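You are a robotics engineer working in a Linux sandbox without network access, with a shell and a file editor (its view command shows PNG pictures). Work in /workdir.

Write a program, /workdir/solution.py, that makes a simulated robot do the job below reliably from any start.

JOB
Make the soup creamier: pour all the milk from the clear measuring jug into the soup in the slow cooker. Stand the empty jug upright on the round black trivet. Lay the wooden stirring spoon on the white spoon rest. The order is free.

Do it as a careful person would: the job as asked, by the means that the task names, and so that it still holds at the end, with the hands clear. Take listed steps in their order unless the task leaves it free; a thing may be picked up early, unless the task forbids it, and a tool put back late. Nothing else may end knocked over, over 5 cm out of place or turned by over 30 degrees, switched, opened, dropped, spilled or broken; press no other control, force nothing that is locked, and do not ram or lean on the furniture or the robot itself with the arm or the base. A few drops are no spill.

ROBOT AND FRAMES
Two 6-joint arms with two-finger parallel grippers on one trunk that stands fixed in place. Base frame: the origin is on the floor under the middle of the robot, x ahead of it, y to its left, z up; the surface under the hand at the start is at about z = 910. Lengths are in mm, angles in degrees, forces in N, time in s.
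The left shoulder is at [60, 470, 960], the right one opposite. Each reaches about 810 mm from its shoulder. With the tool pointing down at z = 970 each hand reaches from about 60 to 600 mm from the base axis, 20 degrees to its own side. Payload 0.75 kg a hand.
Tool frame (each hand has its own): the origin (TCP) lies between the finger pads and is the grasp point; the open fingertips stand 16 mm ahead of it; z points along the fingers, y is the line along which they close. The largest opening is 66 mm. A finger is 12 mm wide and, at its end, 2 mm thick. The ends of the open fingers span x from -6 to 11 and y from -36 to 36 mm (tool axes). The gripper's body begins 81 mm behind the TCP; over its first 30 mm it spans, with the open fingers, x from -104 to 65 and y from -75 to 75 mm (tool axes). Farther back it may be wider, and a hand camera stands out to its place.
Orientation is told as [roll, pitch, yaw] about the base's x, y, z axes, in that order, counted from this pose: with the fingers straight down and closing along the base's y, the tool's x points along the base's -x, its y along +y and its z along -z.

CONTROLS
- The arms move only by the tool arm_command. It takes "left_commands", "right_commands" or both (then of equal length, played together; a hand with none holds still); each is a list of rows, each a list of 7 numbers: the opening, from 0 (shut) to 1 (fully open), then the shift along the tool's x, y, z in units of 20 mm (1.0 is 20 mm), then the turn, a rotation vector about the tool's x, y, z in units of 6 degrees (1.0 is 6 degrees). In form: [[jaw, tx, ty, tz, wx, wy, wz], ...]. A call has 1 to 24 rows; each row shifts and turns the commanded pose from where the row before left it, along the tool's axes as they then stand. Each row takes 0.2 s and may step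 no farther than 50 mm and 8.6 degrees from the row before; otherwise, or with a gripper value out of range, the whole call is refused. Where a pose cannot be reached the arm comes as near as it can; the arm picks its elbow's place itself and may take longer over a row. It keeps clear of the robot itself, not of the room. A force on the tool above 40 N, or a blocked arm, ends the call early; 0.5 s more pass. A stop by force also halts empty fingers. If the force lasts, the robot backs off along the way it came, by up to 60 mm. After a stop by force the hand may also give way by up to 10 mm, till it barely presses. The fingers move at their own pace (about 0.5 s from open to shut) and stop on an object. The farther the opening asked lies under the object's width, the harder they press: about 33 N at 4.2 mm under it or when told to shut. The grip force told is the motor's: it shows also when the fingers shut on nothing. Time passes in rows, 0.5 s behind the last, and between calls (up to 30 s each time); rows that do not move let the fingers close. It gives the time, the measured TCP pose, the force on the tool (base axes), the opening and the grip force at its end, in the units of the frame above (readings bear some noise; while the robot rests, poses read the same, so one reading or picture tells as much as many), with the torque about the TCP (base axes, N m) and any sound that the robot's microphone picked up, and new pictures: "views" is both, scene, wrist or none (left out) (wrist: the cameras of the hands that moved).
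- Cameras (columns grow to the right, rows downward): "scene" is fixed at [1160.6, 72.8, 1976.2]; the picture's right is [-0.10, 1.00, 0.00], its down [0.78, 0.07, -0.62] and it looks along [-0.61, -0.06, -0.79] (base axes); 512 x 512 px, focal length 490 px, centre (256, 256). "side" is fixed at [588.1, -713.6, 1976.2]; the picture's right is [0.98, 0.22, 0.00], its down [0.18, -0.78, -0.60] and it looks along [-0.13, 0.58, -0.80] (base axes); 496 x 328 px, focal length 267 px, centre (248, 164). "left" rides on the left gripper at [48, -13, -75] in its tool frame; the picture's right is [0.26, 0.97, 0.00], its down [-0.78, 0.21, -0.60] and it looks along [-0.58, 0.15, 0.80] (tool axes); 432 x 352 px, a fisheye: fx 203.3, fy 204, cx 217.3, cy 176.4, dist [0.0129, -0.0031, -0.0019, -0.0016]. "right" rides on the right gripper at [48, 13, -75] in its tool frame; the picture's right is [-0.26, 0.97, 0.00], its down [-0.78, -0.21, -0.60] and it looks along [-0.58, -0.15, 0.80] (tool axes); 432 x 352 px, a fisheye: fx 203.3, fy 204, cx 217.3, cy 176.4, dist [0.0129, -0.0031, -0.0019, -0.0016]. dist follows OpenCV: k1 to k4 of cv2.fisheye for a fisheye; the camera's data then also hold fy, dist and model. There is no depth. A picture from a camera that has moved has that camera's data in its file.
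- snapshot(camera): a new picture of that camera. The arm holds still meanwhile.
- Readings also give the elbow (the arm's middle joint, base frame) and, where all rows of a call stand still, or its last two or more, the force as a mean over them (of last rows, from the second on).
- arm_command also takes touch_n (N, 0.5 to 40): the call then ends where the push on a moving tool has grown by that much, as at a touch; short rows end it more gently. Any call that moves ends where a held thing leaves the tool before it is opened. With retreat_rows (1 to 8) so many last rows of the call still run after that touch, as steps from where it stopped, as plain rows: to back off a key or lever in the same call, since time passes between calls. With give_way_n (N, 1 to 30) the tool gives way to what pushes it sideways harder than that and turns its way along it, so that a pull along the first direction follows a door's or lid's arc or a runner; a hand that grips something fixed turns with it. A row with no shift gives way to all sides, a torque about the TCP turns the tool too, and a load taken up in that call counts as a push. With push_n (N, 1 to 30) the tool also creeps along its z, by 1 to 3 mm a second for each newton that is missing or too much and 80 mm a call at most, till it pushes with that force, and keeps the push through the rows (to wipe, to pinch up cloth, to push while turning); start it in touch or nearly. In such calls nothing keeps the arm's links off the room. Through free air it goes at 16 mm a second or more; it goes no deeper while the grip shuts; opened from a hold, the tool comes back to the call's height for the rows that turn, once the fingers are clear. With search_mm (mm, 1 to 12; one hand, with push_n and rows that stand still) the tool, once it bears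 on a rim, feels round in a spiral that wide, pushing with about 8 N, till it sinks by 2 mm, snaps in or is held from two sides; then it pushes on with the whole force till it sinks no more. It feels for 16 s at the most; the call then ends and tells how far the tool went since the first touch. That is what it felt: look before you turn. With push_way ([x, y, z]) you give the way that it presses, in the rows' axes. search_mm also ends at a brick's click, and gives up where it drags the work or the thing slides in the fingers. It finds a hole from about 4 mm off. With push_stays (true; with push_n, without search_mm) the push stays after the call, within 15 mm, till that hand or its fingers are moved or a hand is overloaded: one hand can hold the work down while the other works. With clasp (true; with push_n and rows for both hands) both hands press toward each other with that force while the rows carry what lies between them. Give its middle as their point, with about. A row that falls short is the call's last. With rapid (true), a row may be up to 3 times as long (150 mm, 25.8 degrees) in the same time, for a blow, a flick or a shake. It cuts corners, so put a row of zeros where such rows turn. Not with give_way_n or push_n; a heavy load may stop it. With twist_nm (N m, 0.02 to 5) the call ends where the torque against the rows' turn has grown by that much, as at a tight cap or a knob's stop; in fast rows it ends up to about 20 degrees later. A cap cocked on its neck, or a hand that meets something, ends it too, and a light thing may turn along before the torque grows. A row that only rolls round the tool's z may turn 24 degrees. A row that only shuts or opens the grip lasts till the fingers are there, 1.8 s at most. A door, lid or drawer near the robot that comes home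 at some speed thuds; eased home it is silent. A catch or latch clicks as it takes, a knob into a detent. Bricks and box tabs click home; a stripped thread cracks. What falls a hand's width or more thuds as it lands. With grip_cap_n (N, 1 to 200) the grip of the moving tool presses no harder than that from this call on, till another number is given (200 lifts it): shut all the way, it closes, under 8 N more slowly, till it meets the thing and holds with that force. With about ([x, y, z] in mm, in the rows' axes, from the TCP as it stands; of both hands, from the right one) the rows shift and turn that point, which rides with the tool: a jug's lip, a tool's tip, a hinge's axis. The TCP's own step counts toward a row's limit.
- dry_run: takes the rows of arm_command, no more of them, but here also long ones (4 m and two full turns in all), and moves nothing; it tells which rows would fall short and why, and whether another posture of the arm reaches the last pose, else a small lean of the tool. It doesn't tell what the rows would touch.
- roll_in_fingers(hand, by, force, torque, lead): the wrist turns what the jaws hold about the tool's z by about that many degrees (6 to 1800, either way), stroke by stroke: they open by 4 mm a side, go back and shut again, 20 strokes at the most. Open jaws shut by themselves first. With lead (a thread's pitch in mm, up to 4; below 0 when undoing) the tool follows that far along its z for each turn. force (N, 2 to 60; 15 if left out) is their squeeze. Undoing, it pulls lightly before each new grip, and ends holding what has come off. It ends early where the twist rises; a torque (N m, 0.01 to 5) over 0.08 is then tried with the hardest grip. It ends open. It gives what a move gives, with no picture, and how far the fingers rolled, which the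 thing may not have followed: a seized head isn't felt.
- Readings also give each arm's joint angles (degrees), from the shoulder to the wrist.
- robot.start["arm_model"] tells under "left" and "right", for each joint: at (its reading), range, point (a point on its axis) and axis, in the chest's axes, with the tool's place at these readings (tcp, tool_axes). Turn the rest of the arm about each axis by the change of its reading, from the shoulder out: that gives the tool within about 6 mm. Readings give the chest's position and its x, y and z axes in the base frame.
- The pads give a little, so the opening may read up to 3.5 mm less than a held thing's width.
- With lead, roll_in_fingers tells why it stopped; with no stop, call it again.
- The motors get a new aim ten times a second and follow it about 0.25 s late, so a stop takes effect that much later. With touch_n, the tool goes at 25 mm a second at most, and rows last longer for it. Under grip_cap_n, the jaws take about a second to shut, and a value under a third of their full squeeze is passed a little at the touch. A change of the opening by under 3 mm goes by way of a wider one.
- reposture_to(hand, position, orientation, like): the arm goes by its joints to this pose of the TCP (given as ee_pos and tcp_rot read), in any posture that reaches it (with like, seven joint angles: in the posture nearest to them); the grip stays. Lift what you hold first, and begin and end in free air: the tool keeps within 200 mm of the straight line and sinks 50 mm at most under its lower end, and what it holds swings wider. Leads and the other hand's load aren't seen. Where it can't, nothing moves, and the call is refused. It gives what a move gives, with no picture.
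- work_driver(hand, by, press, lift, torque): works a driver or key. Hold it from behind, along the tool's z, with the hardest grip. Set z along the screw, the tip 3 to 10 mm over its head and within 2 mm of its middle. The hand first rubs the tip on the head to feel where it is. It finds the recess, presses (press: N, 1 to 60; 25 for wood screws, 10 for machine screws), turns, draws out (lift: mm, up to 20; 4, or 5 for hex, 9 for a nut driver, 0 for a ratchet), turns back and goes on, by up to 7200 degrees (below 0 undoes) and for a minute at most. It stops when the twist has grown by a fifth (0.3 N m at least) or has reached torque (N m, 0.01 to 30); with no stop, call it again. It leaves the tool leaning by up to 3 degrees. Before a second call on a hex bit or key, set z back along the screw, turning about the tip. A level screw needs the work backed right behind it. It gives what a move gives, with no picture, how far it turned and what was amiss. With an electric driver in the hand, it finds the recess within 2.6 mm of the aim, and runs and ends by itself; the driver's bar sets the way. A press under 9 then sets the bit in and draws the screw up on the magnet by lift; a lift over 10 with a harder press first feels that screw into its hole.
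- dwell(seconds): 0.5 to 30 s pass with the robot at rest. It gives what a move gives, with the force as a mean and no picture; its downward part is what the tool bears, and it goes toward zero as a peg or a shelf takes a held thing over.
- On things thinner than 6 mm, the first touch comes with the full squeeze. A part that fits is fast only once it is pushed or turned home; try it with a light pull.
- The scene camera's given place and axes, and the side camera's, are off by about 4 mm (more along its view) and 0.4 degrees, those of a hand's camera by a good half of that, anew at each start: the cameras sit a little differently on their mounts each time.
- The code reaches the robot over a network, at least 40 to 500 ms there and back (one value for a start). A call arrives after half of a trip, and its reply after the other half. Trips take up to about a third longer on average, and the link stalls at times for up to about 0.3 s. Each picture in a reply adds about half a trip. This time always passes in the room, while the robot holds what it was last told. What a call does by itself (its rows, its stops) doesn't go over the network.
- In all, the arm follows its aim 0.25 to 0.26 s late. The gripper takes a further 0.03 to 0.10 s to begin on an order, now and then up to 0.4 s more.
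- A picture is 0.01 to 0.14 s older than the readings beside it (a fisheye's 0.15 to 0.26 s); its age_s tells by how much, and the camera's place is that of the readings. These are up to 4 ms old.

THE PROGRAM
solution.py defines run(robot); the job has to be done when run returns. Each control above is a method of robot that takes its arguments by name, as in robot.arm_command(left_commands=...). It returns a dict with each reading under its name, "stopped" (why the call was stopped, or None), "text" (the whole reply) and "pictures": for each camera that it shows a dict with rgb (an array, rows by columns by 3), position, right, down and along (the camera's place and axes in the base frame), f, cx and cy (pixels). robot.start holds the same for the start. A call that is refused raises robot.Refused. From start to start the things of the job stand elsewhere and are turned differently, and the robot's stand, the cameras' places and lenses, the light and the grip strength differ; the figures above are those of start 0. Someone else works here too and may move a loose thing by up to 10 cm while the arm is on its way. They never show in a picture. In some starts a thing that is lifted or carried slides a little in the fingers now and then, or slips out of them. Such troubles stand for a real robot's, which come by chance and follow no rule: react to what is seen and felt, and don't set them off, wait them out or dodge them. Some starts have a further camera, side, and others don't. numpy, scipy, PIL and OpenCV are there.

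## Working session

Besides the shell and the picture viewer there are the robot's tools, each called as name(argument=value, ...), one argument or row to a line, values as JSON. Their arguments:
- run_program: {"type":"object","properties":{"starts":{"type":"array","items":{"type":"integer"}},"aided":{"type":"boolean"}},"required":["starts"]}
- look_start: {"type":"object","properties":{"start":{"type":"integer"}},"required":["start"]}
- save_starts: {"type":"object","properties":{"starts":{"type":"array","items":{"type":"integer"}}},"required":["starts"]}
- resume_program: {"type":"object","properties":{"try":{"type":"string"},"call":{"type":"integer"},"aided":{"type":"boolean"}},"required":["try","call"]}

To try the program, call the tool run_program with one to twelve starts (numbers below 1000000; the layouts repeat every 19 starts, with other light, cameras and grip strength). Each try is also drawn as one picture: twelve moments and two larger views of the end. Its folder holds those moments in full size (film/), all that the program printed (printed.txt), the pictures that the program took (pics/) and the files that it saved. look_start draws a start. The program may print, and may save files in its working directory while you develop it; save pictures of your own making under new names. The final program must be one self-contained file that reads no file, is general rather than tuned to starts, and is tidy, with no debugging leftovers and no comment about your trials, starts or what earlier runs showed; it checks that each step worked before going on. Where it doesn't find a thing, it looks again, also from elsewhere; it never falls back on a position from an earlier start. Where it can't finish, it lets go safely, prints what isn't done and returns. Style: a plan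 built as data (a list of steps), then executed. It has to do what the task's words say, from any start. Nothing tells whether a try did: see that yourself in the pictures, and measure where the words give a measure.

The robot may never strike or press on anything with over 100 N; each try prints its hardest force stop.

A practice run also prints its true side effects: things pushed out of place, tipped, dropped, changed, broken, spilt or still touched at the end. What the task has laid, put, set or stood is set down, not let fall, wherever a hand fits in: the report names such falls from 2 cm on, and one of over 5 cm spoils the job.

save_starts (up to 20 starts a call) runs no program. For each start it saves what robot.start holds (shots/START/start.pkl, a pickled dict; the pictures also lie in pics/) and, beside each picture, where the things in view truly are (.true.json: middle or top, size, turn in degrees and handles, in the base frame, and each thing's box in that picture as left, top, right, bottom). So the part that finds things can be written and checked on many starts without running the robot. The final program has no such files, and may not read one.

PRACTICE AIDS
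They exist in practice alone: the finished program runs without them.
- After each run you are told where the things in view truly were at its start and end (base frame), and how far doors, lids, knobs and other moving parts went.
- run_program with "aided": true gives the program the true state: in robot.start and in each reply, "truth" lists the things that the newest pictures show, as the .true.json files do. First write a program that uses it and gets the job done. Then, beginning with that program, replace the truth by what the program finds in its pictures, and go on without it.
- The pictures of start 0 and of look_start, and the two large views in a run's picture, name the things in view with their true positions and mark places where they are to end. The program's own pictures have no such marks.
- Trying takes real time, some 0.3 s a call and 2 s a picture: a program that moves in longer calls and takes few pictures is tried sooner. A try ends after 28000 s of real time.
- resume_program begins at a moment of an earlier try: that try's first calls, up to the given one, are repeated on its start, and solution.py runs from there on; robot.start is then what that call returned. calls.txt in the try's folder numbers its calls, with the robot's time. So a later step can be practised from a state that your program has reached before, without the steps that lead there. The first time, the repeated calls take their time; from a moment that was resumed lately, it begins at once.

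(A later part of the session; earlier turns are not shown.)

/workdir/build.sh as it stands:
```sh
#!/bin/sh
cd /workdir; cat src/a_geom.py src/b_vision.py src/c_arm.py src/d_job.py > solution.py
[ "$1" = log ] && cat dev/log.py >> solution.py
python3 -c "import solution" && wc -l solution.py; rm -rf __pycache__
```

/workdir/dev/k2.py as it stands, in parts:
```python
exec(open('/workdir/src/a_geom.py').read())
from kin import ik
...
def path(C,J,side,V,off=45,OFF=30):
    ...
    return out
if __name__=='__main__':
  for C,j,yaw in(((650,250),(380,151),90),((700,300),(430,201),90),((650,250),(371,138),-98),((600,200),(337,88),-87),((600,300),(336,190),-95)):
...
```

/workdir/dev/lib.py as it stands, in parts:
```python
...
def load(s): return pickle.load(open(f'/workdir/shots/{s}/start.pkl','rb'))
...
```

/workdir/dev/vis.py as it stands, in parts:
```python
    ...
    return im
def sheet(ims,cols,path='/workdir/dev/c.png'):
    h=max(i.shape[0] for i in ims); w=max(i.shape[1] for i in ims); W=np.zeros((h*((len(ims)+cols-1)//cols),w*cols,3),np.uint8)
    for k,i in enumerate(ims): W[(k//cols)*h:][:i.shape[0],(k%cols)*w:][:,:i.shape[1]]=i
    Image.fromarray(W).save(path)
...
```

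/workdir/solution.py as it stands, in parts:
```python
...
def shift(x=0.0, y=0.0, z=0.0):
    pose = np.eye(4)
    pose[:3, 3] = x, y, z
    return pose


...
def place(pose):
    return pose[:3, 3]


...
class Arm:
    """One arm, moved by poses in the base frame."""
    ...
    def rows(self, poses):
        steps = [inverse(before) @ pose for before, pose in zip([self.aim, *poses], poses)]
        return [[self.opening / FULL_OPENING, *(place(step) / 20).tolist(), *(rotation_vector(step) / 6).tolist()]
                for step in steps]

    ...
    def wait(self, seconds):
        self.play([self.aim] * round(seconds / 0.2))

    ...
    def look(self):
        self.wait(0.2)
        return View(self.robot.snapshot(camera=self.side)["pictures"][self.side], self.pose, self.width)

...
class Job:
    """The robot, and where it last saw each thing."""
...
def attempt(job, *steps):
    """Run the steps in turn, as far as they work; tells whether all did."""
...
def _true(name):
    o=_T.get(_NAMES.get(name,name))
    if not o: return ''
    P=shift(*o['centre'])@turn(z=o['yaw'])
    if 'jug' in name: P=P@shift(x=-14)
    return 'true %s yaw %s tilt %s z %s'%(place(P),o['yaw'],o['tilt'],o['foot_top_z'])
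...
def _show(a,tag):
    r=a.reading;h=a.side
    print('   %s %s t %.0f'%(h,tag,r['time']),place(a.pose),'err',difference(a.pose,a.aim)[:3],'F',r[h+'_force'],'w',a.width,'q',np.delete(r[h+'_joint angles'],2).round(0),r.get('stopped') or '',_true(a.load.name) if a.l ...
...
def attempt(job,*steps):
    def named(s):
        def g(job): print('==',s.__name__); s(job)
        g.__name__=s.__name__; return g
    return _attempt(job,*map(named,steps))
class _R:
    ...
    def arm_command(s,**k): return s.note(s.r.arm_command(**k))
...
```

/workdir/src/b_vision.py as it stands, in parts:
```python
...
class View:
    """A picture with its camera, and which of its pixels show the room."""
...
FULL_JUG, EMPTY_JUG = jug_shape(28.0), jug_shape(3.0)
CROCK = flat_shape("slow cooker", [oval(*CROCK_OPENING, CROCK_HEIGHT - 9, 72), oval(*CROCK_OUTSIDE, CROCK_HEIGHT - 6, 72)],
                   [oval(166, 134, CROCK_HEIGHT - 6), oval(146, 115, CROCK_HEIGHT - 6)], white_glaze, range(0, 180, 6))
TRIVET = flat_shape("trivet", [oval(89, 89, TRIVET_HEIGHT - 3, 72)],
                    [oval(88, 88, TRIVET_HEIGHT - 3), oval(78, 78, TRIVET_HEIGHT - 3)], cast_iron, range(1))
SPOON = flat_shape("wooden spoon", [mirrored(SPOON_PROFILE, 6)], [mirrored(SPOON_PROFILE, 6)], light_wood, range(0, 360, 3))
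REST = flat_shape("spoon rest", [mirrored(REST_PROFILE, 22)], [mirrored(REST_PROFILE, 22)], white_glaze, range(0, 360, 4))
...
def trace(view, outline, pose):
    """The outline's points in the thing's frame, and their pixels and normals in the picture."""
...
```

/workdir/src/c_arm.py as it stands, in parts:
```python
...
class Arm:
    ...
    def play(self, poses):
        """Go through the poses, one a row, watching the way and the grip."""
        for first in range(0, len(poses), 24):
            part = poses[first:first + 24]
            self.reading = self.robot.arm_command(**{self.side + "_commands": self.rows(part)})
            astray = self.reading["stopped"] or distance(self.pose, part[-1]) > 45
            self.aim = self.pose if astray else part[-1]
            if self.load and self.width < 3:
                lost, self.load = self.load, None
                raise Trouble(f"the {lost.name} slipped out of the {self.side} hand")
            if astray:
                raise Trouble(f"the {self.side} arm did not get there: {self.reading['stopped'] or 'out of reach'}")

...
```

```bash
cd /workdir && for s in 5 7; do echo START $s; grep -E 'DEPTH|LIFT|CARRY|SOUND' runs/010_start$s/printed.txt | cut -c1-200; done
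```

```text
START 5
DEPTH -14 w 9.5 cam [ 98.2 -12.3 105.1] true [103.3 -16.3 114.5] 1 -87.0
DEPTH -10 w 9.6 cam [ 95.6  -7.9 101.3] true [103.5 -12.8 109.9] 1 -87.0
DEPTH -6 w 9.5 cam [95.3 -6.4 97.9] true [102.9  -9.4 106.2] 1 -87.0
DEPTH -2 w 8.6 cam [ 98.2  -1.9 101.3] true [103.5  -4.9 110.8] 1 -87.0
DEPTH 2 w 6.3 cam [94.8  3.1 97.7] true [103.7  -0.4 107.2] 1 -87.0
DEPTH 6 w 5.5 cam [96.8  6.2 96.2] true [103.9   2.7 104.7] 1 -87.0
DEPTH 12 w 5.2 cam [95.7  7.9 93. ] true [104.    6.6 102.3] 1 -87.0
LIFT -6 w 8.4 cam [ 98.1  -1.6 102.8] true [103.2  -4.6 111.2] 1 -86.0
  CARRY 40 w 8.4 true [101.4  -3.2 115.6] 3 -86.0
  CARRY up w 8.0 true [ 97.3  -1.2 116.5] 4 -88.0
  CARRY over w 8.0 true [ 94.5   6.5 107.7] 5 -156.0
  CARRY tilt w 8.0 true [ 52.9   7.8 147.2] 44 -148.0
  CARRY back w 8.0 true [ 94.    6.9 107.5] 6 -156.0
  CARRY home w 8.0 true [ 96.1  -0.9 120.1] 6 -87.0
  CARRY over w 8.0 true [ 94.1   6.9 108.1] 5 -155.0
  CARRY tilt w 8.0 true [ 52.5   9.  147.3] 44 -147.0
  CARRY back w 8.0 true [ 94.5   7.6 108.1] 6 -155.0
  CARRY home w 8.0 true [ 95.3  -0.7 120.9] 6 -86.0
  CARRY above w 8.0 true [ 99.7  -2.2 120.6] 6 -84.0
LIFT -2 w 9.0 cam [97.2 -3.6 97.1] true [103.7  -5.7 106.3] 1 -87.0
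  CARRY 40 w 8.8 true [101.7  -6.2 110. ] 4 -88.0
  CARRY up w 8.4 true [ 99.1  -2.7 111.4] 5 -90.0
  CARRY over w 8.4 true [ 95.2   7.2 103.3] 5 -161.0
  CARRY tilt w 8.4 true [ 54.8   7.5 145.3] 44 -154.0
  CARRY back w 8.4 true [ 95.3   7.8 105.3] 6 -161.0
  CARRY home w 8.3 true [ 96.3  -1.  117.6] 6 -91.0
  CARRY over w 8.3 true [ 95.4   6.6 104.4] 5 -160.0
  CARRY tilt w 8.3 true [ 54.8   7.5 146.4] 44 -153.0
  CARRY back w 8.3 true [ 94.9   8.3 105.6] 6 -160.0
  CARRY home w 6.0 true [ 97.2   1.9 115.5] 5 -88.0
  CARRY above w 6.0 true [101.4   1.4 115.4] 5 -86.0
LIFT 4 w 5.6 cam [97.   5.5 98.4] true [103.3   2.2 108. ] 1 -89.0
  CARRY 40 w 5.6 true [102.2   4.6 113.3] 4 -89.0
  CARRY up w 5.6 true [ 98.3   4.5 111.5] 2 -91.0
  CARRY over w 5.0 true [97.2 16.4 98.7] 3 -158.0
  CARRY tilt w 5.0 true [ 59.5  18.  141.6] 40 -151.0
  CARRY back w 5.0 true [97.1 17.2 98.9] 4 -158.0
  CARRY home w 5.0 true [ 97.6   9.5 112.8] 3 -92.0
  CARRY over w 5.0 true [97.5 16.9 98.6] 3 -158.0
  CARRY tilt w 5.0 true [ 59.6  17.8 142.2] 40 -151.0
  CARRY back w 5.0 true [97.1 18.3 99.2] 4 -158.0
  CARRY home w 5.0 true [ 97.3   9.8 112.7] 4 -91.0
  CARRY above w 5.1 true [102.5   8.6 112.8] 4 -89.0
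START 7
DEPTH -14 w 9.7 cam [ 97.    9.4 101.7] true [105.5  11.   95.8] 1 90.0
DEPTH -10 w 9.4 cam [ 97.1   6.9 104.8] true [104.6  12.1  97. ] 1 90.0
DEPTH -6 w 10.0 cam [97.4  8.9 99.5] true [104.2  11.7  93.8] 1 90.0
DEPTH -2 w 9.8 cam [ 95.6   2.4 102.7] true [105.4   3.   96.5] 0 90.0
DEPTH 2 w 9.7 cam [98.9 -3.3 99.4] true [105.3  -0.9  92.9] 1 90.0
DEPTH 6 w 9.0 cam [95.8 -5.9 98.7] true [105.3  -2.4  92.1] 1 89.0
DEPTH 12 w 7.8 cam [97.7 -9.6 96.3] true [105.9  -8.9  90. ] 1 89.0
LIFT -6 w 9.7 cam [98.3  1.1 99.6] true [106.6  -0.1  96.2] 1 89.0
  CARRY 40 w 9.6 true [102.3  -0.2 105.2] 7 89.0
  CARRY up w 9.9 true [ 98.2   2.2 102.3] 6 95.0
  CARRY over w 9.4 true [ 99.4   0.5 104.5] 4 112.0
  CARRY tilt w 9.4 true [ 56.    1.9 146.8] 44 106.0
  CARRY back w 9.4 true [ 98.7  -0.8 108.4] 6 111.0
  CARRY home w 9.4 true [ 97.9   0.6 108.7] 6 95.0
  CARRY over w 9.4 true [ 99.1   1.4 107.1] 4 111.0
  CARRY tilt w 9.3 true [ 56.4   2.3 147. ] 43 106.0
  CARRY back w 9.4 true [ 98.4  -0.8 108.5] 6 111.0
  CARRY home w 9.4 true [ 98.6   0.8 108.5] 6 95.0
  CARRY above w 9.4 true [101.9  -2.1 111.9] 7 94.0
LIFT -2 w 9.9 cam [ 95.7   3.1 101.6] true [104.8   4.2  95.1] 0 93.0
  CARRY 40 w 9.7 true [101.2   3.9 102.7] 6 94.0
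  CARRY up w 10.1 true [ 98.3   9.6 114.9] 4 92.0
  CARRY over w 9.4 true [ 97.7  17.8 117.3] 5 108.0
  CARRY tilt w 9.3 true [ 49.5  16.9 154.1] 43 101.0
  CARRY back w 9.2 true [ 98.1  15.6 117.9] 5 109.0
  CARRY home w 9.3 true [ 96.3  15.3 118.2] 6 97.0
  CARRY over w 8.4 true [ 97.5  19.3 117.8] 5 109.0
  CARRY tilt w 8.5 true [ 47.   19.4 154.9] 45 101.0
  CARRY back w 8.4 true [ 96.1  18.7 119.8] 6 109.0
  CARRY home w 8.5 true [ 95.3  18.9 120.2] 8 97.0
  CARRY above w 8.5 true [ 99.7  16.9 123.5] 7 96.0
```

```bash
cd /workdir && cat > dev/e6.py <<'E'

SPOON_NECK=22.0
def _lower(self,height):
    _show(self,'before push'); 
    way=(self.aim[:3,:3].T@(0,0,-1)).tolist()
    for k in range(2):
        self.reading=self.robot.arm_command(**{self.side+'_commands':self.rows([self.aim]*12)},push_n=2,push_way=way)
        print('   want',height,'TEXT',[l for l in self.reading['text'].split('\n') if not l.startswith(('left_','right_','chest','time','truth'))][:4])
        _show(self,'pushed')
    self.aim=shift(z=place(self.pose)[2]-place(self.aim)[2])@self.aim
    self.wait(0.6); _show(self,'waited')
Arm.lower=_lower
_grasp=grasp
def grasp(arm,shape,pose,widths):
    try: _grasp(arm,shape,pose,(3,30))
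    finally: _show(arm,'grasped')
_rel=release
def release(arm,o):
    n=arm.load.name; _rel(arm,o); arm.look(); _show(arm,'released'); print('   ',_true(n))
def run(robot):
    print([k for k in robot.start])
    robot=_R(robot); job=Job(robot); arm=job.right
    attempt(job,find_rest,pick_up_spoon,lay_spoon,check_spoon,park)
    attempt(job,find_crock,pick_up_jug,pour_milk,stand_jug,check_jug,park)
    r=robot.arm_command(left_commands=[[1,0,0,-2.4,0,0,0]]*20); print(r['text'][:900], r['stopped'], list(r))
    r=robot.arm_command(left_commands=[[1,0,0,2.4,0,0,0]]*2); print(r['text'][:500], r['stopped'])
E
./build.sh log; cat dev/e6.py >> solution.py; sed -i 's/self.width < 3:/self.width < 0.5:/' solution.py
```

```text
1063 solution.py
```

run_program(
  starts=[5,7],
  aided=true,
)

```text
start 5: the program ran to its end; ended at 176 s after 106 calls; force stops 0; side effects: none; picture: runs/011_start5/film.png
truly, at the start (base frame, mm): measuring jug middle [337.0, 74.0, 983.0], turned -87.0 degrees; stoneware crock middle [600.0, 200.0, 1055.0], turned 76.0 degrees; trivet middle [370.0, -130.0, 920.0], turned 90.0 degrees; wooden spoon middle [329.0, -405.0, 917.0], turned 80.0 degrees; spoon rest middle [488.0, -404.0, 925.0], turned -95.0 degrees; pepper shaker middle [310.0, -630.0, 954.0], turned 130.0 degrees; carrot piece middle [540.0, 301.0, 1094.0], turned 76.0 degrees; potato chunk middle [543.0, 299.0, 1072.0], turned 76.0 degrees; potato chunk middle [533.0, 261.0, 1093.0], turned 76.0 degrees; potato chunk middle [542.0, 261.0, 1072.0], turned 76.0 degrees; melting cheese piece middle [576.0, 298.0, 1097.0], turned 76.0 degrees; beef crumble middle [550.0, 263.0, 1094.0], turned 76.0 degrees; carrot piece middle [524.0, 223.0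, 1093.0], turned 76.0 degrees; potato chunk middle [541.0, 261.0, 1040.0], turned 76.0 degrees; potato chunk middle [603.0, 316.0, 1100.0], turned 76.0 degrees; potato chunk middle [580.0, 288.0, 1071.0], turned 76.0 degrees
truly, at the end (base frame, mm): measuring jug middle [366.0, -149.0, 1001.0], turned 180.0 degrees; stoneware crock middle [600.0, 200.0, 1055.0], turned 76.0 degrees; trivet middle [370.0, -130.0, 920.0], turned 90.0 degrees; wooden spoon middle [329.0, -405.0, 917.0], turned 80.0 degrees; spoon rest middle [488.0, -404.0, 925.0], turned -95.0 degrees; pepper shaker middle [310.0, -630.0, 954.0], turned 130.0 degrees; carrot piece middle [540.0, 301.0, 1094.0], turned 76.0 degrees; potato chunk middle [543.0, 299.0, 1072.0], turned 76.0 degrees; potato chunk middle [533.0, 261.0, 1093.0], turned 76.0 degrees; potato chunk middle [542.0, 261.0, 1072.0], turned 76.0 degrees; melting cheese piece middle [576.0, 298.0, 1097.0], turned 76.0 degrees; beef crumble middle [550.0, 263.0, 1094.0], turned 76.0 degrees; potato chunk middle [541.0, 261.0, 1040.0], turned 76.0 degrees; carrot piece middle [524.0, 223.0, 1093.0], turned 76.0 degrees; potato chunk middle [603.0, 316.0, 1100.0], turned 76.0 degrees; potato chunk middle [579.0, 288.0, 1071.0], turned 76.0 degrees
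truly, parts that move: left lid clip turns from 90 (shut) to 16 (open) degrees: 16 at the start, 16 to 16 on the way, 16 at the end
908.4    0.1    0.4   -1.5] merit 0.89 fit 0.89 shown 1.00 col 0.98 true [ 370. -130.  920.] yaw 90.0 tilt 1 z [910.0, 930.0]
   #27 right search measuring jug (empty) [ 398.  -159.1  926.2  178.4   -0.8   -2.2] merit 0.74 fit 0.74 shown 0.99 col 1.00 true [ 380. -149. 1001.] yaw 180.0 tilt 1 z [928.0, 1075.0]
   #27 right search measuring jug [ 396.6 -168.2  910.4  162.4   -5.1   -1.6] merit 0.59 fit 0.59 shown 1.00 col 1.00 true [ 380. -149. 1001.] yaw 180.0 tilt 1 z [928.0, 1075.0]
== park
   right move t 174 [ 298.8 -468.5 1153.1] err [-1.6  2.3 -5.2] F [-9.1, 1.7, -10.3] w 66.0 q [  0. -20.  93.   0. 108.  -0.]   
time: 175.3
left_ee_pos: [298.8, 469.2, 1239.2]
left_tcp_rot: [-0.1, 0.3, -0.1]
left_force: [-9.7, -1.3, -17.4]
left_torque: [0.0, -0.23, 0.05]
left_gripper_width: 65.6
left_gripper_force: 0.0
left_joint angles: [0.1, -12.2, 0.0, 66.9, 0.1, 125.6, 0.0]
left_elbow: [56.1, 468.9, 1264.9]
left hand out of reach, approached as far as the arm can: row 2 (row 2: joint 5 at its end (1 is at the shoulder); short by 17.0 mm and 0.0 degrees)
right_ee_pos: [298.7, -469.4, 1153.5]
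right_tcp_rot: [-0.1, -0.1, 0.1]
right_force: [-8.2, 1.2, -8.8]
right_torque: [0.11, -0.35, 0.02]
right_gripper_width: 66.0
right_gripper_force: 0.1
right_joint angles: [0.2, -20.1, 0.0, 92.5, -0.1, 107.6, 0.0]
right_elbow: [14.6, -470.2, 1261.3]
left joints allow a turn about the tool's z of: [170.0, -170.0]
chest position: [-0.1, -0.1, 960.0]
chest axes: [[1.0, 0.0, 0.0], [0.0, 1.0, 0.0], [0.0, 0.0, 1.0]] None ['stopped', 'text', 'time', 'left_ee_pos', 'left_tcp_rot', 'left_force', 'left_torque', 'left_gripper_width', 'left_gripper_force', 'left_joint angles', 'left_elbow', 'left hand out of reach, approached as far as the arm can', 'right_ee_pos', 'right_tcp_rot', 'right_force', 'right_torque', 'right_gripper_width', 'right_gripper_force', 'right_joint angles', 'right_elbow', "left joints allow a turn about the tool's z of", 'chest position', 'chest axes', 'truth', 'pictures']
time: 176.3
left_ee_pos: [304.3, 468.7, 1144.4]
left_tcp_rot: [-0.2, 1.3, -0.2]
left_force: [13.8, 1.1, 9.7]
left_torque: [-0.05, 0.14, -0.04]
left_gripper_width: 65.6
left_gripper_force: 0.0
left_joint angles: [0.2, -18.7, 0.0, 93.1, 0.2, 107.0, 0.0]
left_elbow: [20.6, 468.2, 1261.2]
right_ee_pos: [298.8, -469.4, 1153.6]
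right_tcp_rot: [-0.1, -0.1, 0.1]
right_force: [-7.5, 1.5, -7.8]
right_torque: [0.06, -0.32, 0.01]
right_gripper_width: 66.0
right_gripper_force: 0.0
right_joint angles: [0.2, - None

start 7: the program ran to its end; ended at 214 s after 101 calls; force stops 0; side effects: none; picture: runs/011_start7/film.png
truly, at the start (base frame, mm): measuring jug middle [380.0, 165.0, 983.0], turned 90.0 degrees; stoneware crock middle [650.0, 250.0, 1055.0], turned 76.0 degrees; trivet middle [420.0, -80.0, 920.0], turned 90.0 degrees; wooden spoon middle [399.0, -350.0, 917.0], turned 90.0 degrees; spoon rest middle [522.0, -301.0, 925.0], turned -77.0 degrees; pepper shaker middle [360.0, -580.0, 954.0], turned 130.0 degrees; carrot piece middle [590.0, 351.0, 1094.0], turned 76.0 degrees; potato chunk middle [583.0, 311.0, 1093.0], turned 76.0 degrees; potato chunk middle [593.0, 349.0, 1072.0], turned 76.0 degrees; potato chunk middle [592.0, 311.0, 1072.0], turned 76.0 degrees; carrot piece middle [574.0, 273.0, 1093.0], turned 76.0 degrees; beef crumble middle [600.0, 313.0, 1094.0], turned 76.0 degrees; potato chunk middle [591.0, 311.0, 1040.0], turned 76.0 degrees; melting cheese piece middle [626.0, 348.0, 1097.0], turned 76.0 degrees; potato chunk middle [589.0, 275.0, 1072.0], turned 76.0 degrees; slow cooker cord middle [348.0, 345.0, 822.0]
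truly, at the end (base frame, mm): measuring jug middle [429.0, -68.0, 1001.0], turned 59.0 degrees; stoneware crock middle [650.0, 250.0, 1055.0], turned 76.0 degrees; trivet middle [420.0, -80.0, 920.0], turned 90.0 degrees; wooden spoon middle [399.0, -350.0, 917.0], turned 90.0 degrees; spoon rest middle [522.0, -301.0, 925.0], turned -77.0 degrees; pepper shaker middle [360.0, -580.0, 954.0], turned 130.0 degrees; carrot piece middle [590.0, 351.0, 1094.0], turned 76.0 degrees; potato chunk middle [593.0, 349.0, 1072.0], turned 76.0 degrees; potato chunk middle [583.0, 311.0, 1093.0], turned 76.0 degrees; potato chunk middle [592.0, 311.0, 1072.0], turned 76.0 degrees; beef crumble middle [600.0, 313.0, 1094.0], turned 76.0 degrees; potato chunk middle [591.0, 311.0, 1040.0], turned 76.0 degrees; slow cooker cord middle [348.0, 345.0, 822.0]; melting cheese piece middle [626.0, 348.0, 1097.0], turned 76.0 degrees; potato chunk middle [589.0, 275.0, 1072.0], turned 76.0 degrees; beef chunk middle [588.0, 276.0, 1044.0], turned 76.0 degrees
truly, parts that move: left lid clip turns from 90 (shut) to 16 (open) degrees: 16 at the start, 16 to 16 on the way, 16 at the end
 [418.4 -86.3 914.3   0.3  -0.6   0.3] merit 0.94 fit 0.94 shown 1.00 col 0.99 true [420. -80. 920.] yaw 90.0 tilt 0 z [911.0, 929.0]
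   #27 right search measuring jug (empty) [420.3 -83.9 930.1  58.8   0.3   0.1] merit 0.76 fit 0.76 shown 0.95 col 1.00 true [ 421.8  -80.  1001. ] yaw 59.0 tilt 0 z [929.0, 1074.0]
   #27 right search measuring jug [421.6 -80.8 929.4  58.7   1.   -0.1] merit 0.63 fit 0.63 shown 0.95 col 0.98 true [ 421.8  -80.  1001. ] yaw 59.0 tilt 0 z [929.0, 1074.0]
== park
   right move t 212 [ 299.9 -468.8 1157.8] err [-1.   1.1 -0.6] F [-0.3, 0.8, 3.8] w 65.9 q [  0. -20.  92.   0. 108.  -0.]   
time: 212.8
left_ee_pos: [298.6, 467.9, 1239.7]
left_tcp_rot: [-0.3, -0.2, 0.4]
left_force: [-8.4, -1.7, -14.0]
left_torque: [-0.08, -0.36, -0.04]
left_gripper_width: 66.2
left_gripper_force: 0.0
left_joint angles: [0.3, -12.5, 0.0, 67.1, 0.3, 125.2, 0.8]
left_elbow: [52.5, 469.5, 1264.5]
left hand out of reach, approached as far as the arm can: row 2 (row 2: joint 5 at its end (1 is at the shoulder); short by 16.0 mm and 0.0 degrees)
right_ee_pos: [299.2, -469.9, 1156.9]
right_tcp_rot: [0.2, -0.6, 0.3]
right_force: [-2.6, 1.0, -0.2]
right_torque: [0.06, -0.33, 0.02]
right_gripper_width: 65.9
right_gripper_force: 0.1
right_joint angles: [-0.1, -20.1, 0.0, 91.8, 0.2, 107.8, -0.4]
right_elbow: [11.2, -468.9, 1261.9]
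left joints allow a turn about the tool's z of: [170.0, -170.0]
chest position: [0.0, -0.1, 960.0]
chest axes: [[1.0, 0.0, 0.0], [0.0, 1.0, 0.0], [0.0, 0.0, 1.0]] None ['stopped', 'text', 'time', 'left_ee_pos', 'left_tcp_rot', 'left_force', 'left_torque', 'left_gripper_width', 'left_gripper_force', 'left_joint angles', 'left_elbow', 'left hand out of reach, approached as far as the arm can', 'right_ee_pos', 'right_tcp_rot', 'right_force', 'right_torque', 'right_gripper_width', 'right_gripper_force', 'right_joint angles', 'right_elbow', "left joints allow a turn about the tool's z of", 'chest position', 'chest axes', 'truth', 'pictures']
time: 214.1
left_ee_pos: [303.5, 468.2, 1143.0]
left_tcp_rot: [-0.3, 1.1, 0.4]
left_force: [10.8, -2.0, 8.4]
left_torque: [-0.07, 0.29, 0.01]
left_gripper_width: 66.2
left_gripper_force: 0.1
left_joint angles: [0.2, -19.1, 0.0, 93.7, 0.3, 106.5, 0.6]
left_elbow: [17.1, 470.8, 1260.5]
right_ee_pos: [299.2, -470.0, 1156.8]
right_tcp_rot: [0.2, -0.5, 0.3]
right_force: [-2.4, 0.0, -0.8]
right_torque: [0.06, -0.33, 0.03]
right_gripper_width: 65.9
right_gripper_force: 0.0
right_joint angles: [-0.1, -2 None
```

```bash
cd /workdir && for s in 5 7; do echo START $s; grep -vE 'scene search|side search|^(left|right)_|^chest|^time' runs/011_start$s/printed.txt | cut -c1-300 | head -90; done
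```

```text
START 5
['stopped', 'text', 'time', 'left_ee_pos', 'left_tcp_rot', 'left_force', 'left_torque', 'left_gripper_width', 'left_gripper_force', 'left_joint angles', 'left_elbow', 'right_ee_pos', 'right_tcp_rot', 'right_force', 'right_torque', 'right_gripper_width', 'right_gripper_force', 'right_joint angles', '
== find_rest
   right move t 6 [ 405.9 -415.6 1146.3] err [-3.8 -0.8 -0.2] F [-10.9, -3.1, -8.4] w 65.8 q [ 11. -13.  89.  -4.  84.  10.]   
   #3 right spot spoon rest [ 495.9 -417.1  912.7  -93.6   -0.1   -3.8] merit 0.94 fit 0.94 shown 1.00 col 0.97 true [ 488. -404.  925.] yaw -95.0 tilt 7 z [904.0, 945.0]
== pick_up_spoon
   right move t 13 [ 250.3 -423.8 1145.6] err [3.2 1.  0.3] F [7.2, 0.5, 8.5] w 65.8 q [ 21. -41. 110.  -7.  92.  19.]   
   #6 right spot wooden spoon [ 337.7 -417.1  919.3   81.1    2.2   -5.1] merit 0.96 fit 0.96 shown 1.00 col 0.77 true [ 329. -405.  917.] yaw 80.0 tilt 1 z [910.0, 923.0]
   right move t 19 [ 343.6 -361.3 1065.4] err [-2.9 -0.5  0.1] F [-11.8, -3.2, -7.2] w 45.9 q [ 21. -10. 101.  -0.  90. 119.]   
   #7 right track wooden spoon [ 335.1 -407.2  914.6   79.8    1.9    0.7] merit 0.96 fit 0.96 shown 0.91 col 0.91 true [ 329. -405.  917.] yaw 80.0 tilt 1 z [910.0, 923.0]
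   right move t 23 [ 341.3 -386.   971.3] err [1.7 1.2 5. ] F [1.2, 1.3, 7.0] w 45.9 q [ 15. -10. 118.   2.  71. 115.]   
   #8 right track wooden spoon [ 330.8 -406.9  915.3   80.1    1.4    0.3] merit 0.98 fit 0.98 shown 0.79 col 0.88 true [ 329. -405.  917.] yaw 80.0 tilt 1 z [910.0, 923.0]
   right before push t 26 [ 335.7 -386.6  956.6] err [2.6 0.7 3.1] F [4.8, 0.3, 6.2] w 45.9 q [ 16.  -9. 121.   2.  69. 115.]   
   want 932.7716143740439 TEXT ["right joints allow a turn about the tool's z of: [60.0, -290.0]"]
   right pushed t 29 [ 335.2 -386.6  948.8] err [ 2.1  0.7 -4.7] F [0.6, 0.2, 6.8] w 45.9 q [ 16.  -9. 122.   2.  67. 115.]   
   want 932.7716143740439 TEXT ["right joints allow a turn about the tool's z of: [60.0, -290.0]"]
   right pushed t 32 [ 335.7 -386.6  940. ] err [  2.6   0.7 -13.5] F [1.8, 0.9, 7.1] w 45.9 q [ 16.  -8. 123.   2.  65. 115.]   
   right waited t 33 [ 335.5 -386.7  939.7] err [ 2.4  0.6 -0.3] F [0.0, -0.4, 6.9] w 45.9 q [ 16.  -8. 123.   2.  65. 115.]   
   #9 right track wooden spoon [ 329.5 -405.7  914.5   80.4    1.     0.1] merit 0.96 fit 0.96 shown 0.77 col 0.87 true [ 329. -405.  917.] yaw 80.0 tilt 1 z [910.0, 923.0]
   right grasped t 37 [ 335.  -386.8  938.6] err [ 1.9  0.5 -1.4] F [-0.3, -1.0, 4.1] w 0.2 q [ 16.  -8. 123.   2.  65. 115.]   
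pick up spoon: the fingers missed the wooden spoon
== find_crock
== pick_up_jug
   left move t 46 [ 170.3   78.7 1178.2] err [-1.4  0.5 -4.6] F [1.5, 18.1, -14.2] w 66.2 q [ 93.   9.  65. -42. 105.  80.]   
   #14 left spot measuring jug [351.1  83.1 922.  -86.   -2.7  -1.7] merit 0.86 fit 0.86 shown 0.99 col 1.00 true [336.3  88.  983. ] yaw -87.0 tilt 1 z [910.0, 1057.0]
   left move t 51 [ 249.1  -22.  1123.3] err [-2.9 -2.3 -4.8] F [-3.9, 30.6, -13.9] w 66.2 q [ 84.  34.  38. -46. 102.  76.]   
   #15 left track measuring jug [343.8  81.6 916.2 -86.2  -2.7  -2.3] merit 0.88 fit 0.88 shown 0.97 col 1.00 true [336.3  88.  983. ] yaw -87.0 tilt 1 z [910.0, 1057.0]
   left move t 56 [ 254.2  -14.3 1040.4] err [ 0.5 -0.2 -1.5] F [0.8, -4.8, 4.5] w 66.2 q [ 90.  32.  76. -76.  89. 112.]   
   #16 left track measuring jug [341.5  74.1 919.1 -89.7  -3.3  -2.8] merit 0.82 fit 0.82 shown 0.84 col 1.00 true [336.3  88.  983. ] yaw -87.0 tilt 1 z [910.0, 1057.0]
   #17 left track measuring jug [341.2  74.3 916.8 -88.5  -3.2  -2.6] merit 0.77 fit 0.77 shown 0.71 col 1.00 true [336.3  88.  983. ] yaw -87.0 tilt 1 z [910.0, 1057.0]
   #18 left track measuring jug [342.2  76.5 914.7 -88.6  -3.2  -2.8] merit 0.61 fit 0.80 shown 0.46 col 1.00 true [336.3  88.  983. ] yaw -87.0 tilt 1 z [910.0, 1057.0]
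   left grasped t 75 [ 343.8  -15.9 1019. ] err [  0.3  -0.7 -14. ] F [-0.6, 1.1, 0.9] w 6.4 q [ 80.  34.  77. -81.  77. 113.]  true [336.3  87.  983. ] yaw -87.0 tilt 1 z [910.0, 1057.0] 
   left move t 77 [ 343.3  -18.9 1037. ] err [ -0.2  -3.7 -36. ] F [2.2, -0.7, -13.3] w 6.0 q [ 80.  34.  74. -80.  78. 108.]  true [336.3  83.  998. ] yaw -87.0 tilt 3 z [921.0, 1075.0] 
   left move t 81 [ 302.5   33.6 1269.2] err [ -0.3 -17.9 -27.1] F [1.0, 0.1, -13.1] w 6.0 q [ 84.  20.  53. -76.  89.  73.]  true [ 297.8  132.  1232. ] yaw -89.0 tilt 2 z [1157.0, 1307.0] 
== pour_milk
   left move t 87 [ 352.2  174.3 1272.5] err [-0.9 -2.  -8.5] F [-13.0, 4.3, -15.1] w 6.0 q [ 28. -19.  97.  54.  49. -55.]  true [ 438.   220.2 1245. ] yaw -158.0 tilt 3 z [1167.0, 1322.0] 
   left move t 96 [ 490.8  116.6 1347.5] err [  0.  -5. -10.] F [-19.5, 11.1, -20.6] w 4.4 q [27. 12. 51. 49. 51. 18.]  true [ 503.9  154.8 1269. ] yaw -141.0 tilt 60 z [1155.0, 1382.0] 
   left move t 107 [ 600.3  192.3 1330.5] err [ 13.8  -9.8 -25.2] F [19.9, -9.5, 10.3] w 4.4 q [ 27.  12.  61.  -2.  16. 106.]  true [ 568.8  146.  1260. ] yaw 68.0 tilt 104 z [1157.0, 1363.0] 
   left move t 112 [ 599.7  192.6 1331. ] err [ 13.2  -9.5 -24.7] F [17.2, -8.5, 7.4] w 4.4 q [ 27.  12.  62.  -3.  16. 106.]  true [ 567.8  146.  1261. ] yaw 68.0 tilt 104 z [1157.0, 1364.0] 
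   left move t 121 [ 392.4  154.4 1267. ] err [  7.9  -5.9 -14. ] F [15.9, -6.5, 8.8] w 4.0 q [ 28. -11.  89.  56.  49. -57.]  true [ 475.1  211.  1244. ] yaw -159.0 tilt 6 z [1163.0, 1325.0] 
== stand_jug
   right move t 128 [ 290.9 -326.2 1223.6] err [-0.7 -0.4 -8.4] F [-5.2, 1.4, -11.5] w 0.2 q [  9. -29.  94.  32.  90. -48.]   
   #23 right spot trivet [ 388.6 -142.7  909.1   -4.9    0.2   -0.8] merit 0.98 fit 0.98 shown 1.00 col 0.95 true [ 370. -130.  920.] yaw 90.0 tilt 0 z [911.0, 929.0]
   left move t 136 [ 292.9 -143.8 1068.1] err [-0.1 -0.2 -4.9] F [1.2, -0.6, 4.6] w 3.3 q [ 60.  28.  76.  83.  30. -91.]  true [ 396.  -120.2 1048. ] yaw 179.0 tilt 9 z [965.0, 1130.0] 
   #24 right track measuring jug (empty) [ 412.5 -121.5  974.   179.     6.3   -1. ] merit 0.69 fit 0.69 shown 0.85 col 1.00 true [ 396.  -120.2 1047. ] yaw 179.0 tilt 8 z [965.0, 1129.0]
   #24 right spot trivet [ 388.4 -142.2  908.7   -4.8    0.5   -1.3] merit 0.94 fit 0.94 shown 1.00 col 0.96 true [ 370. -130.  920.] yaw 90.0 tilt 0 z [911.0, 929.0]
   #25 right track measuring jug (empty) [ 388.2 -142.6  978.8  178.3    6.2   -1.2] merit 0.73 fit 0.73 shown 0.88 col 1.00 true [ 372.  -142.2 1053. ] yaw 179.0 tilt 8 z [972.0, 1134.0]
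   #25 right spot trivet [ 388.6 -142.3  909.9   -0.3   -0.3   -0.9] merit 0.92 fit 0.92 shown 1.00 col 0.97 true [ 370. -130.  920.] yaw 90.0 tilt 0 z [911.0, 929.0]
   left before push t 145 [ 268.7 -165.5 1073.4] err [ -1.7   0.6 -13.7] F [-10.5, 20.1, -2.3] w 3.3 q [ 64.  30.  73.  82.  27. -90.]  true [ 372.  -142.2 1053. ] yaw 179.0 tilt 8 z [972.0, 1134.0] 
   want 1007.9647238195898 TEXT ["left joints allow a turn about the tool's z of: [80.0, -270.0]"]
   left pushed t 151 [ 268.6 -166.9 1061.4] err [ -1.8  -0.8 -25.7] F [0.3, 1.1, 3.6] w 3.3 q [ 64.  30.  75.  88.  27. -96.]  true [ 372.  -144.2 1041. ] yaw 179.0 tilt 7 z [961.0, 1121.0] 
   want 1007.9647238195898 TEXT ["left joints allow a turn about the tool's z of: [60.0, -280.0]"]
   left pushed t 154 [ 269.1 -166.6 1026.8] err [ -1.3  -0.5 -60.3] F [0.9, -4.7, 4.8] w 3.3 q [  64.   33.   78.   99.   27. -109.]  true [ 374.  -143.2 1006. ] yaw 179.0 tilt 7 z [927.0, 1086.0] 
   left waited t 155 [ 268.9 -166.5 1026.3] err [-1.5 -0.4 -0.5] F [-0.2, -3.0, 4.7] w 3.3 q [  64.   33.   78.  100.   27. -109.]  true [ 374.  -143.2 1006. ] yaw 179.0 tilt 7 z [927.0, 1086.0] 
   left released t 158 [ 268.9 -166.6 1026.4] err [-1.5 -0.5 -0.4] F [-2.3, 4.6, -0.2] w 38.3 q [  64.   33.   78.   99.   27. -109.]   
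    true [ 380. -149. 1001.] yaw 180.0 tilt 1 z [928.0, 1075.0]
   left move t 161 [ 272.3 -124.5 1001.9] err [  0.6  -3.4 -24.9] F [9.1, -19.5, -4.2] w 38.3 q [  61.   28.   90.  106.   31. -118.]   
   left move t 168 [ 297.8  467.9 1160.2] err [-2.1 -2.2  2.1] F [-11.0, -0.8, -12.8] w 65.6 q [  0. -20.  91.   0. 109.   0.]   
== check_jug
   #27 right spot trivet [ 388.6 -142.5  908.4    0.1    0.4   -1.5] merit 0.89 fit 0.89 shown 1.00 col 0.98 true [ 370. -130.  920.] yaw 90.0 tilt 1 z [910.0, 930.0]
   #27 right search measuring jug (empty) [ 398.  -159.1  926.2  178.4   -0.8   -2.2] merit 0.74 fit 0.74 shown 0.99 col 1.00 true [ 380. -149. 1001.] yaw 180.0 tilt 1 z [928.0, 1075.0]
   #27 right search measuring jug [ 396.6 -168.2  910.4  162.4   -5.1   -1.6] merit 0.59 fit 0.59 shown 1.00 col 1.00 true [ 380. -149. 1001.] yaw 180.0 tilt 1 z [928.0, 1075.0]
== park
   right move t 174 [ 298.8 -468.5 1153.1] err [-1.6  2.3 -5.2] F [-9.1, 1.7, -10.3] w 66.0 q [  0. -20.  93.   0. 108.  -0.]   
left hand out of reach, approached as far as the arm can: row 2 (row 2: joint 5 at its end (1 is at the shoulder); short by 17.0 mm and 0.0 degrees)
left joints allow a turn about the tool's z of: [170.0, -170.0]
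START 7
['stopped', 'text', 'time', 'left_ee_pos', 'left_tcp_rot', 'left_force', 'left_torque', 'left_gripper_width', 'left_gripper_force', 'left_joint angles', 'left_elbow', 'right_ee_pos', 'right_tcp_rot', 'right_force', 'right_torque', 'right_gripper_width', 'right_gripper_force', 'right_joint angles', '
== find_rest
   right move t 8 [ 434.6 -306.6 1142.8] err [-3.6 -2.3 -1.4] F [-10.1, -6.0, -7.7] w 66.0 q [28. -0. 77. -9. 87. 27.]   
   #3 right spot spoon rest [ 518.7 -305.9  912.1  -74.4    1.4   -1.1] merit 0.92 fit 0.92 shown 1.00 col 0.96 true [ 522. -301.  925.] yaw -77.0 tilt 7 z [904.0, 945.0]
== pick_up_spoon
   right move t 18 [ 315.5 -351.1 1146.3] err [ 3.4  2.2 -1.5] F [9.5, 4.5, 5.9] w 66.0 q [ 32. -24.  99. -11.  88.  31.]   
   #6 right spot wooden spoon [ 395.2 -359.2  917.4   92.     3.8    1.3] merit 0.91 fit 0.91 shown 1.00 col 0.90 true [ 399. -350.  917.] yaw 90.0 tilt 3 z [909.0, 925.0]
   right move t 25 [ 390.9 -302.5 1063.6] err [-2.2 -0.3  0.2] F [-11.8, -5.6, -8.2] w 46.2 q [ 27.   2.  87.  -0.  91. 114.]   
   #7 right track wooden spoon [ 399.1 -355.6  920.1   90.1    2.4   -0.1] merit 0.96 fit 0.96 shown 0.90 col 0.91 true [ 399. -350.  917.] yaw 90.0 tilt 3 z [909.0, 925.0]
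   right move t 31 [ 397.9 -335.3  974.7] err [-1.1  0.5  2.7] F [2.2, 1.6, 5.2] w 46.2 q [ 21.   2. 104.   2.  73. 110.]   
   #8 right track wooden spoon [ 399.5 -355.8  920.7   89.8    2.2   -1.3] merit 0.97 fit 0.97 shown 0.77 col 0.89 true [ 399. -350.  917.] yaw 90.0 tilt 3 z [909.0, 925.0]
   right before push t 36 [ 399.4 -335.7  962.1] err [ 1.  -1.3  4.2] F [2.2, 0.0, 6.9] w 46.2 q [ 20.   3. 106.   2.  69. 110.]   
   want 938.5620015120087 TEXT ["right joints allow a turn about the tool's z of: [60.0, -280.0]"]
   right pushed t 39 [ 398.9 -335.5  951.8] err [ 0.5 -1.1 -6.1] F [1.2, -1.2, 5.6] w 46.2 q [ 21.   3. 107.   2.  68. 110.]   
   want 938.5620015120087 TEXT ["right joints allow a turn about the tool's z of: [60.0, -280.0]"]
   right pushed t 43 [ 399.4 -335.1  942.7] err [  1.   -0.7 -15.2] F [1.7, -0.2, 6.5] w 46.2 q [ 21.   4. 108.   2.  66. 110.]   
   right waited t 44 [ 399.2 -335.1  942.3] err [ 0.8 -0.7 -0.4] F [1.0, -0.1, 5.1] w 46.2 q [ 21.   4. 108.   2.  66. 110.]   
   #9 right track wooden spoon [ 399.7 -355.7  920.7   89.8    1.9   -2.7] merit 0.97 fit 0.97 shown 0.76 col 0.88 true [ 399. -350.  917.] yaw 90.0 tilt 3 z [909.0, 925.0]
   right grasped t 50 [ 398.8 -335.   941.2] err [ 0.4 -0.6 -1.5] F [0.5, -0.9, 4.6] w 0.0 q [ 21.   4. 108.   2.  66. 110.]   
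pick up spoon: the fingers missed the wooden spoon
== find_crock
== pick_up_jug
   left move t 60 [ 207.7  150.1 1179.5] err [-2.   1.5 -3. ] F [0.7, 12.4, -10.5] w 66.0 q [ 87.  -6.  83. -41.  98.  78.]   
   #14 left spot measuring jug [363.9 160.7 898.7  87.5   1.5   1.9] merit 0.85 fit 0.85 shown 1.00 col 1.00 true [380. 151. 983.] yaw 90.0 tilt 1 z [909.0, 1056.0]
   left move t 67 [ 260.4  257.7 1101.8] err [-1.7 -3.  -2.9] F [1.4, -12.0, 6.1] w 66.0 q [ 74. -27. 119. -44.  76.  78.]   
   #15 left track measuring jug [366.  160.3 896.3  91.4   1.9   2.8] merit 0.88 fit 0.88 shown 0.87 col 1.00 true [380. 151. 983.] yaw 90.0 tilt 1 z [909.0, 1056.0]
   left move t 73 [ 278.1  250.1 1030.9] err [-0.1  1.   2.5] F [2.7, -0.2, 5.7] w 66.0 q [ 83. -14. 140. -78.  76. 121.]   
   #16 left track measuring jug [381.1 166.5 899.1  97.2   2.4   1.6] merit 0.78 fit 0.78 shown 0.66 col 1.00 true [380. 151. 983.] yaw 90.0 tilt 1 z [909.0, 1056.0]
   #17 left track measuring jug [386.7 164.5 899.1 104.2   2.1   2.4] merit 0.64 fit 0.80 shown 0.48 col 0.99 true [380. 151. 983.] yaw 90.0 tilt 1 z [909.0, 1056.0]
   #18 left track measuring jug [391.7 159.8 898.3 110.1   2.    2.7] merit 0.33 fit 0.63 shown 0.31 col 0.98 true [382. 149. 983.] yaw 90.0 tilt 1 z [909.0, 1057.0]
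   left grasped t 95 [ 372.7  252.6 1003.9] err [-1.1  0.6  2. ] F [-5.0, 7.0, 2.0] w 9.9 q [ 64.   2. 129. -84.  71. 126.]  true [390.2 150.1 984. ] yaw 95.0 tilt 1 z [909.0, 1058.0] 
   left move t 98 [ 372.9  251.5 1025.4] err [ -0.9  -0.5 -16.5] F [1.9, -1.1, -13.8] w 9.6 q [ 64.  -1. 126. -81.  72. 117.]  true [392.7 152.1 997. ] yaw 97.0 tilt 6 z [914.0, 1080.0] 
   left move t 102 [ 359.6  245.  1289.2] err [-1.8 -2.7 -6.2] F [-1.8, 13.0, -14.4] w 9.6 q [ 68.  -6.  79. -73.  94.  69.]  true [ 392.6  152.5 1267. ] yaw 105.0 tilt 5 z [1188.0, 1347.0] 
== pour_milk
   left move t 108 [ 496.1  438.  1271.7] err [ 4.5 -3.4 -9.3] F [6.0, -4.9, 3.5] w 9.6 q [ 22. -14.  92. -57.  51.  57.]  true [ 531.9  344.5 1250. ] yaw 106.0 tilt 3 z [1173.0, 1328.0] 
   left move t 119 [ 615.7  379.6 1349. ] err [ 2.4 -2.9 -8.5] F [-19.7, 6.5, -18.5] w 9.6 q [ 21.  14.  48. -49.  51. -20.]  true [ 618.3  341.1 1273. ] yaw 83.0 tilt 62 z [1159.0, 1387.0] 
   left move t 130 [ 632.4  252.5 1329.5] err [ 14.8  -5.  -26.2] F [22.2, -9.7, 10.7] w 9.3 q [  21.   13.   60.   -3.   16. -102.]  true [ 660.4  291.6 1261. ] yaw -104.0 tilt 106 z [1152.0, 1370.0] 
   left move t 136 [ 631.1  251.8 1330.9] err [ 13.5  -5.7 -24.8] F [13.4, -5.7, 3.3] w 9.3 q [  21.   13.   60.   -2.   16. -102.]  true [ 659.6  290.5 1262. ] yaw -105.0 tilt 106 z [1153.0, 1371.0] 
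   left move t 145 [ 517.9  431.5 1268.5] err [  7.3  -2.9 -12.5] F [14.7, -5.7, 8.6] w 9.1 q [ 21. -10.  89. -57.  51.  58.]  true [ 557.6  338.8 1251. ] yaw 109.0 tilt 3 z [1173.0, 1330.0] 
== stand_jug
   right move t 154 [ 332.5 -265.8 1214.1] err [  2.7   0.9 -13.9] F [0.9, 2.5, -7.7] w 0.0 q [ 22. -19.  88.  26.  82. -39.]   
   #23 right spot trivet [418.5 -87.2 914.5  -0.7   0.3   0.9] merit 0.96 fit 0.96 shown 1.00 col 0.97 true [420. -80. 920.] yaw 90.0 tilt 0 z [911.0, 929.0]
   left move t 166 [ 464.2   -5.5 1073.2] err [-1.4 -1.4  0.2] F [-0.5, -2.1, 4.1] w 9.2 q [ 59.  22.  86. -90.  31.  98.]  true [ 417.8 -102.  1034. ] yaw 59.0 tilt 6 z [952.0, 1116.0] 
   #24 right track measuring jug (empty) [ 423.  -106.3  957.7   59.5   -0.2   -4.5] merit 0.68 fit 0.68 shown 0.78 col 1.00 true [ 418.8 -100.  1029. ] yaw 59.0 tilt 5 z [948.0, 1109.0]
   #24 right spot trivet [418.  -86.2 914.9   0.1  -1.1  -0.1] merit 0.94 fit 0.94 shown 1.00 col 0.98 true [420. -80. 920.] yaw 90.0 tilt 0 z [911.0, 929.0]
   #25 right track measuring jug (empty) [418.1 -88.3 963.2  59.   -2.2  -4.3] merit 0.62 fit 0.62 shown 0.76 col 1.00 true [ 414.8  -81.  1035. ] yaw 59.0 tilt 5 z [954.0, 1116.0]
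   #25 right spot trivet [418.  -86.4 915.   -1.1  -1.2   0.1] merit 0.91 fit 0.91 shown 1.00 col 0.98 true [420. -80. 920.] yaw 90.0 tilt 0 z [911.0, 929.0]
   left before push t 177 [ 461.5   16.1 1072.9] err [  2.7  -7.  -26.1] F [10.0, -14.7, -3.9] w 9.2 q [ 58.  18.  92. -94.  29. 104.]  true [ 414.8  -81.  1035. ] yaw 59.0 tilt 5 z [954.0, 1116.0] 
   want 1007.9647238195898 TEXT ["left joints allow a turn about the tool's z of: [290.0, -60.0]"]
   left pushed t 185 [ 458.8   20.  1063.9] err [ -0.   -3.1 -35.1] F [3.9, -3.5, 3.3] w 9.2 q [  58.   18.   95. -104.   30.  114.]  true [ 410.6  -77.9 1027. ] yaw 58.0 tilt 7 z [946.0, 1107.0] 
   want 1007.9647238195898 TEXT ["left joints allow a turn about the tool's z of: [290.0, -50.0]"]
   left pushed t 188 [ 458.5   20.3 1053.1] err [ -0.3  -2.8 -45.9] F [1.7, -1.8, 4.3] w 9.2 q [  58.   19.   96. -108.   30.  119.]  true [ 410.6  -77.9 1016. ] yaw 58.0 tilt 7 z [936.0, 1096.0] 
   left waited t 190 [ 458.6   20.5 1052.3] err [-0.2 -2.6 -0.8] F [0.3, -0.3, 4.4] w 9.2 q [  58.   19.   96. -108.   30.  119.]  true [ 410.6  -77.9 1015. ] yaw 58.0 tilt 7 z [935.0, 1096.0] 
   left released t 194 [ 458.7   20.4 1052.2] err [-0.1 -2.7 -0.9] F [0.1, 0.7, 1.6] w 38.4 q [  58.   19.   96. -108.   30.  119.]   
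    true [ 421.8  -80.  1001. ] yaw 59.0 tilt 0 z [929.0, 1074.0]
   left move t 197 [ 422.1   39.3 1036.3] err [  3.   -4.9 -16.8] F [9.9, -14.5, -2.9] w 38.4 q [  61.   14.  106. -110.   34.  123.]   
   left move t 203 [ 297.8  466.2 1158.7] err [-3.  -3.7  0.5] F [-9.6, -0.5, -11.4] w 66.2 q [  1. -20.  91.   0. 108.   1.]   
== check_jug
   #27 right spot trivet [418.4 -86.3 914.3   0.3  -0.6   0.3] merit 0.94 fit 0.94 shown 1.00 col 0.99 true [420. -80. 920.] yaw 90.0 tilt 0 z [911.0, 929.0]
   #27 right search measuring jug (empty) [420.3 -83.9 930.1  58.8   0.3   0.1] merit 0.76 fit 0.76 shown 0.95 col 1.00 true [ 421.8  -80.  1001. ] yaw 59.0 tilt 0 z [929.0, 1074.0]
   #27 right search measuring jug [421.6 -80.8 929.4  58.7   1.   -0.1] merit 0.63 fit 0.63 shown 0.95 col 0.98 true [ 421.8  -80.  1001. ] yaw 59.0 tilt 0 z [929.0, 1074.0]
== park
   right move t 212 [ 299.9 -468.8 1157.8] err [-1.   1.1 -0.6] F [-0.3, 0.8, 3.8] w 65.9 q [  0. -20.  92.   0. 108.  -0.]   
left hand out of reach, approached as far as the arm can: row 2 (row 2: joint 5 at its end (1 is at the shoulder); short by 16.0 mm and 0.0 degrees)
left joints allow a turn about the tool's z of: [170.0, -170.0]
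```

```bash
cd /workdir && cat > dev/ov.py <<'E'
# overlay logged sightings: ov.py run n n n ...
import sys,pickle,glob,json,os; sys.path.insert(0,'/workdir')
import importlib.util
from PIL import Image
src=''.join(open('/workdir/src/'+f).read() for f in('a_geom.py','b_vision.py','c_arm.py','d_job.py')); exec(src)
np.set_printoptions(suppress=True,precision=1,linewidth=200)
SH={s.name:s for s in(FULL_JUG,CROCK,TRIVET,SPOON,REST)}
def pics(run): return [f for f in sorted(glob.glob(f'/workdir/runs/{run}/pics/*.png'),key=lambda f:int(os.path.basename(f).split('_')[0])) if not os.path.basename(f).startswith('000')]
def picture(f):
    d=json.load(open(f[:-4]+'.json')); d['rgb']=np.array(Image.open(f).convert('RGB')); return d
def log(run): return pickle.load(open(f'/workdir/runs/{run}/log.pkl','rb'))
def view_of(run,e): return View(picture(pics(run)[e['n']-1]),e['tool'],e['opening'])
def shape_of(e): return EMPTY_JUG if e['empty'] else SH[e['shape']]
def draw(view,items,sc=2,text=''):
    im=cv2.resize(np.uint8(view.rgb*(0.6+0.4*view.shown[...,None])),None,fx=sc,fy=sc,interpolation=cv2.INTER_CUBIC)
    for k,(sh,pose) in enumerate(items):
        _,px,_=trace(view,sh.outline,pose)
        for p in px: cv2.circle(im,tuple(np.int32((p+.5)*sc).tolist()),1,[(255,0,0),(0,255,0),(0,128,255)][k%3],-1)
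    cv2.putText(im,text,(4,16),0,0.55,(255,255,0),1); return im
def sheet(ims,cols=2):
    h=max(i.shape[0] for i in ims);w=max(i.shape[1] for i in ims); W=np.zeros((h*((len(ims)+cols-1)//cols),w*cols,3),np.uint8)
    for k,i in enumerate(ims): W[k//cols*h:k//cols*h+i.shape[0],k%cols*w:k%cols*w+i.shape[1]]=i
    Image.fromarray(W).save('/workdir/dev/c.png')
if __name__=='__main__':
    run=sys.argv[1]; L=log(run); ims=[]
    for n in map(int,sys.argv[2:]):
        es=[e for e in L if e['n']==n]; ims.append(draw(view_of(run,es[0]),[(shape_of(e),e['pose']) for e in es],text='%d '%n+' '.join('%.2f'%e['merit'] for e in es)))
    sheet(ims)
E
python3 dev/ov.py 011_start7 15 16 17 18
```

```text
(no output)
```

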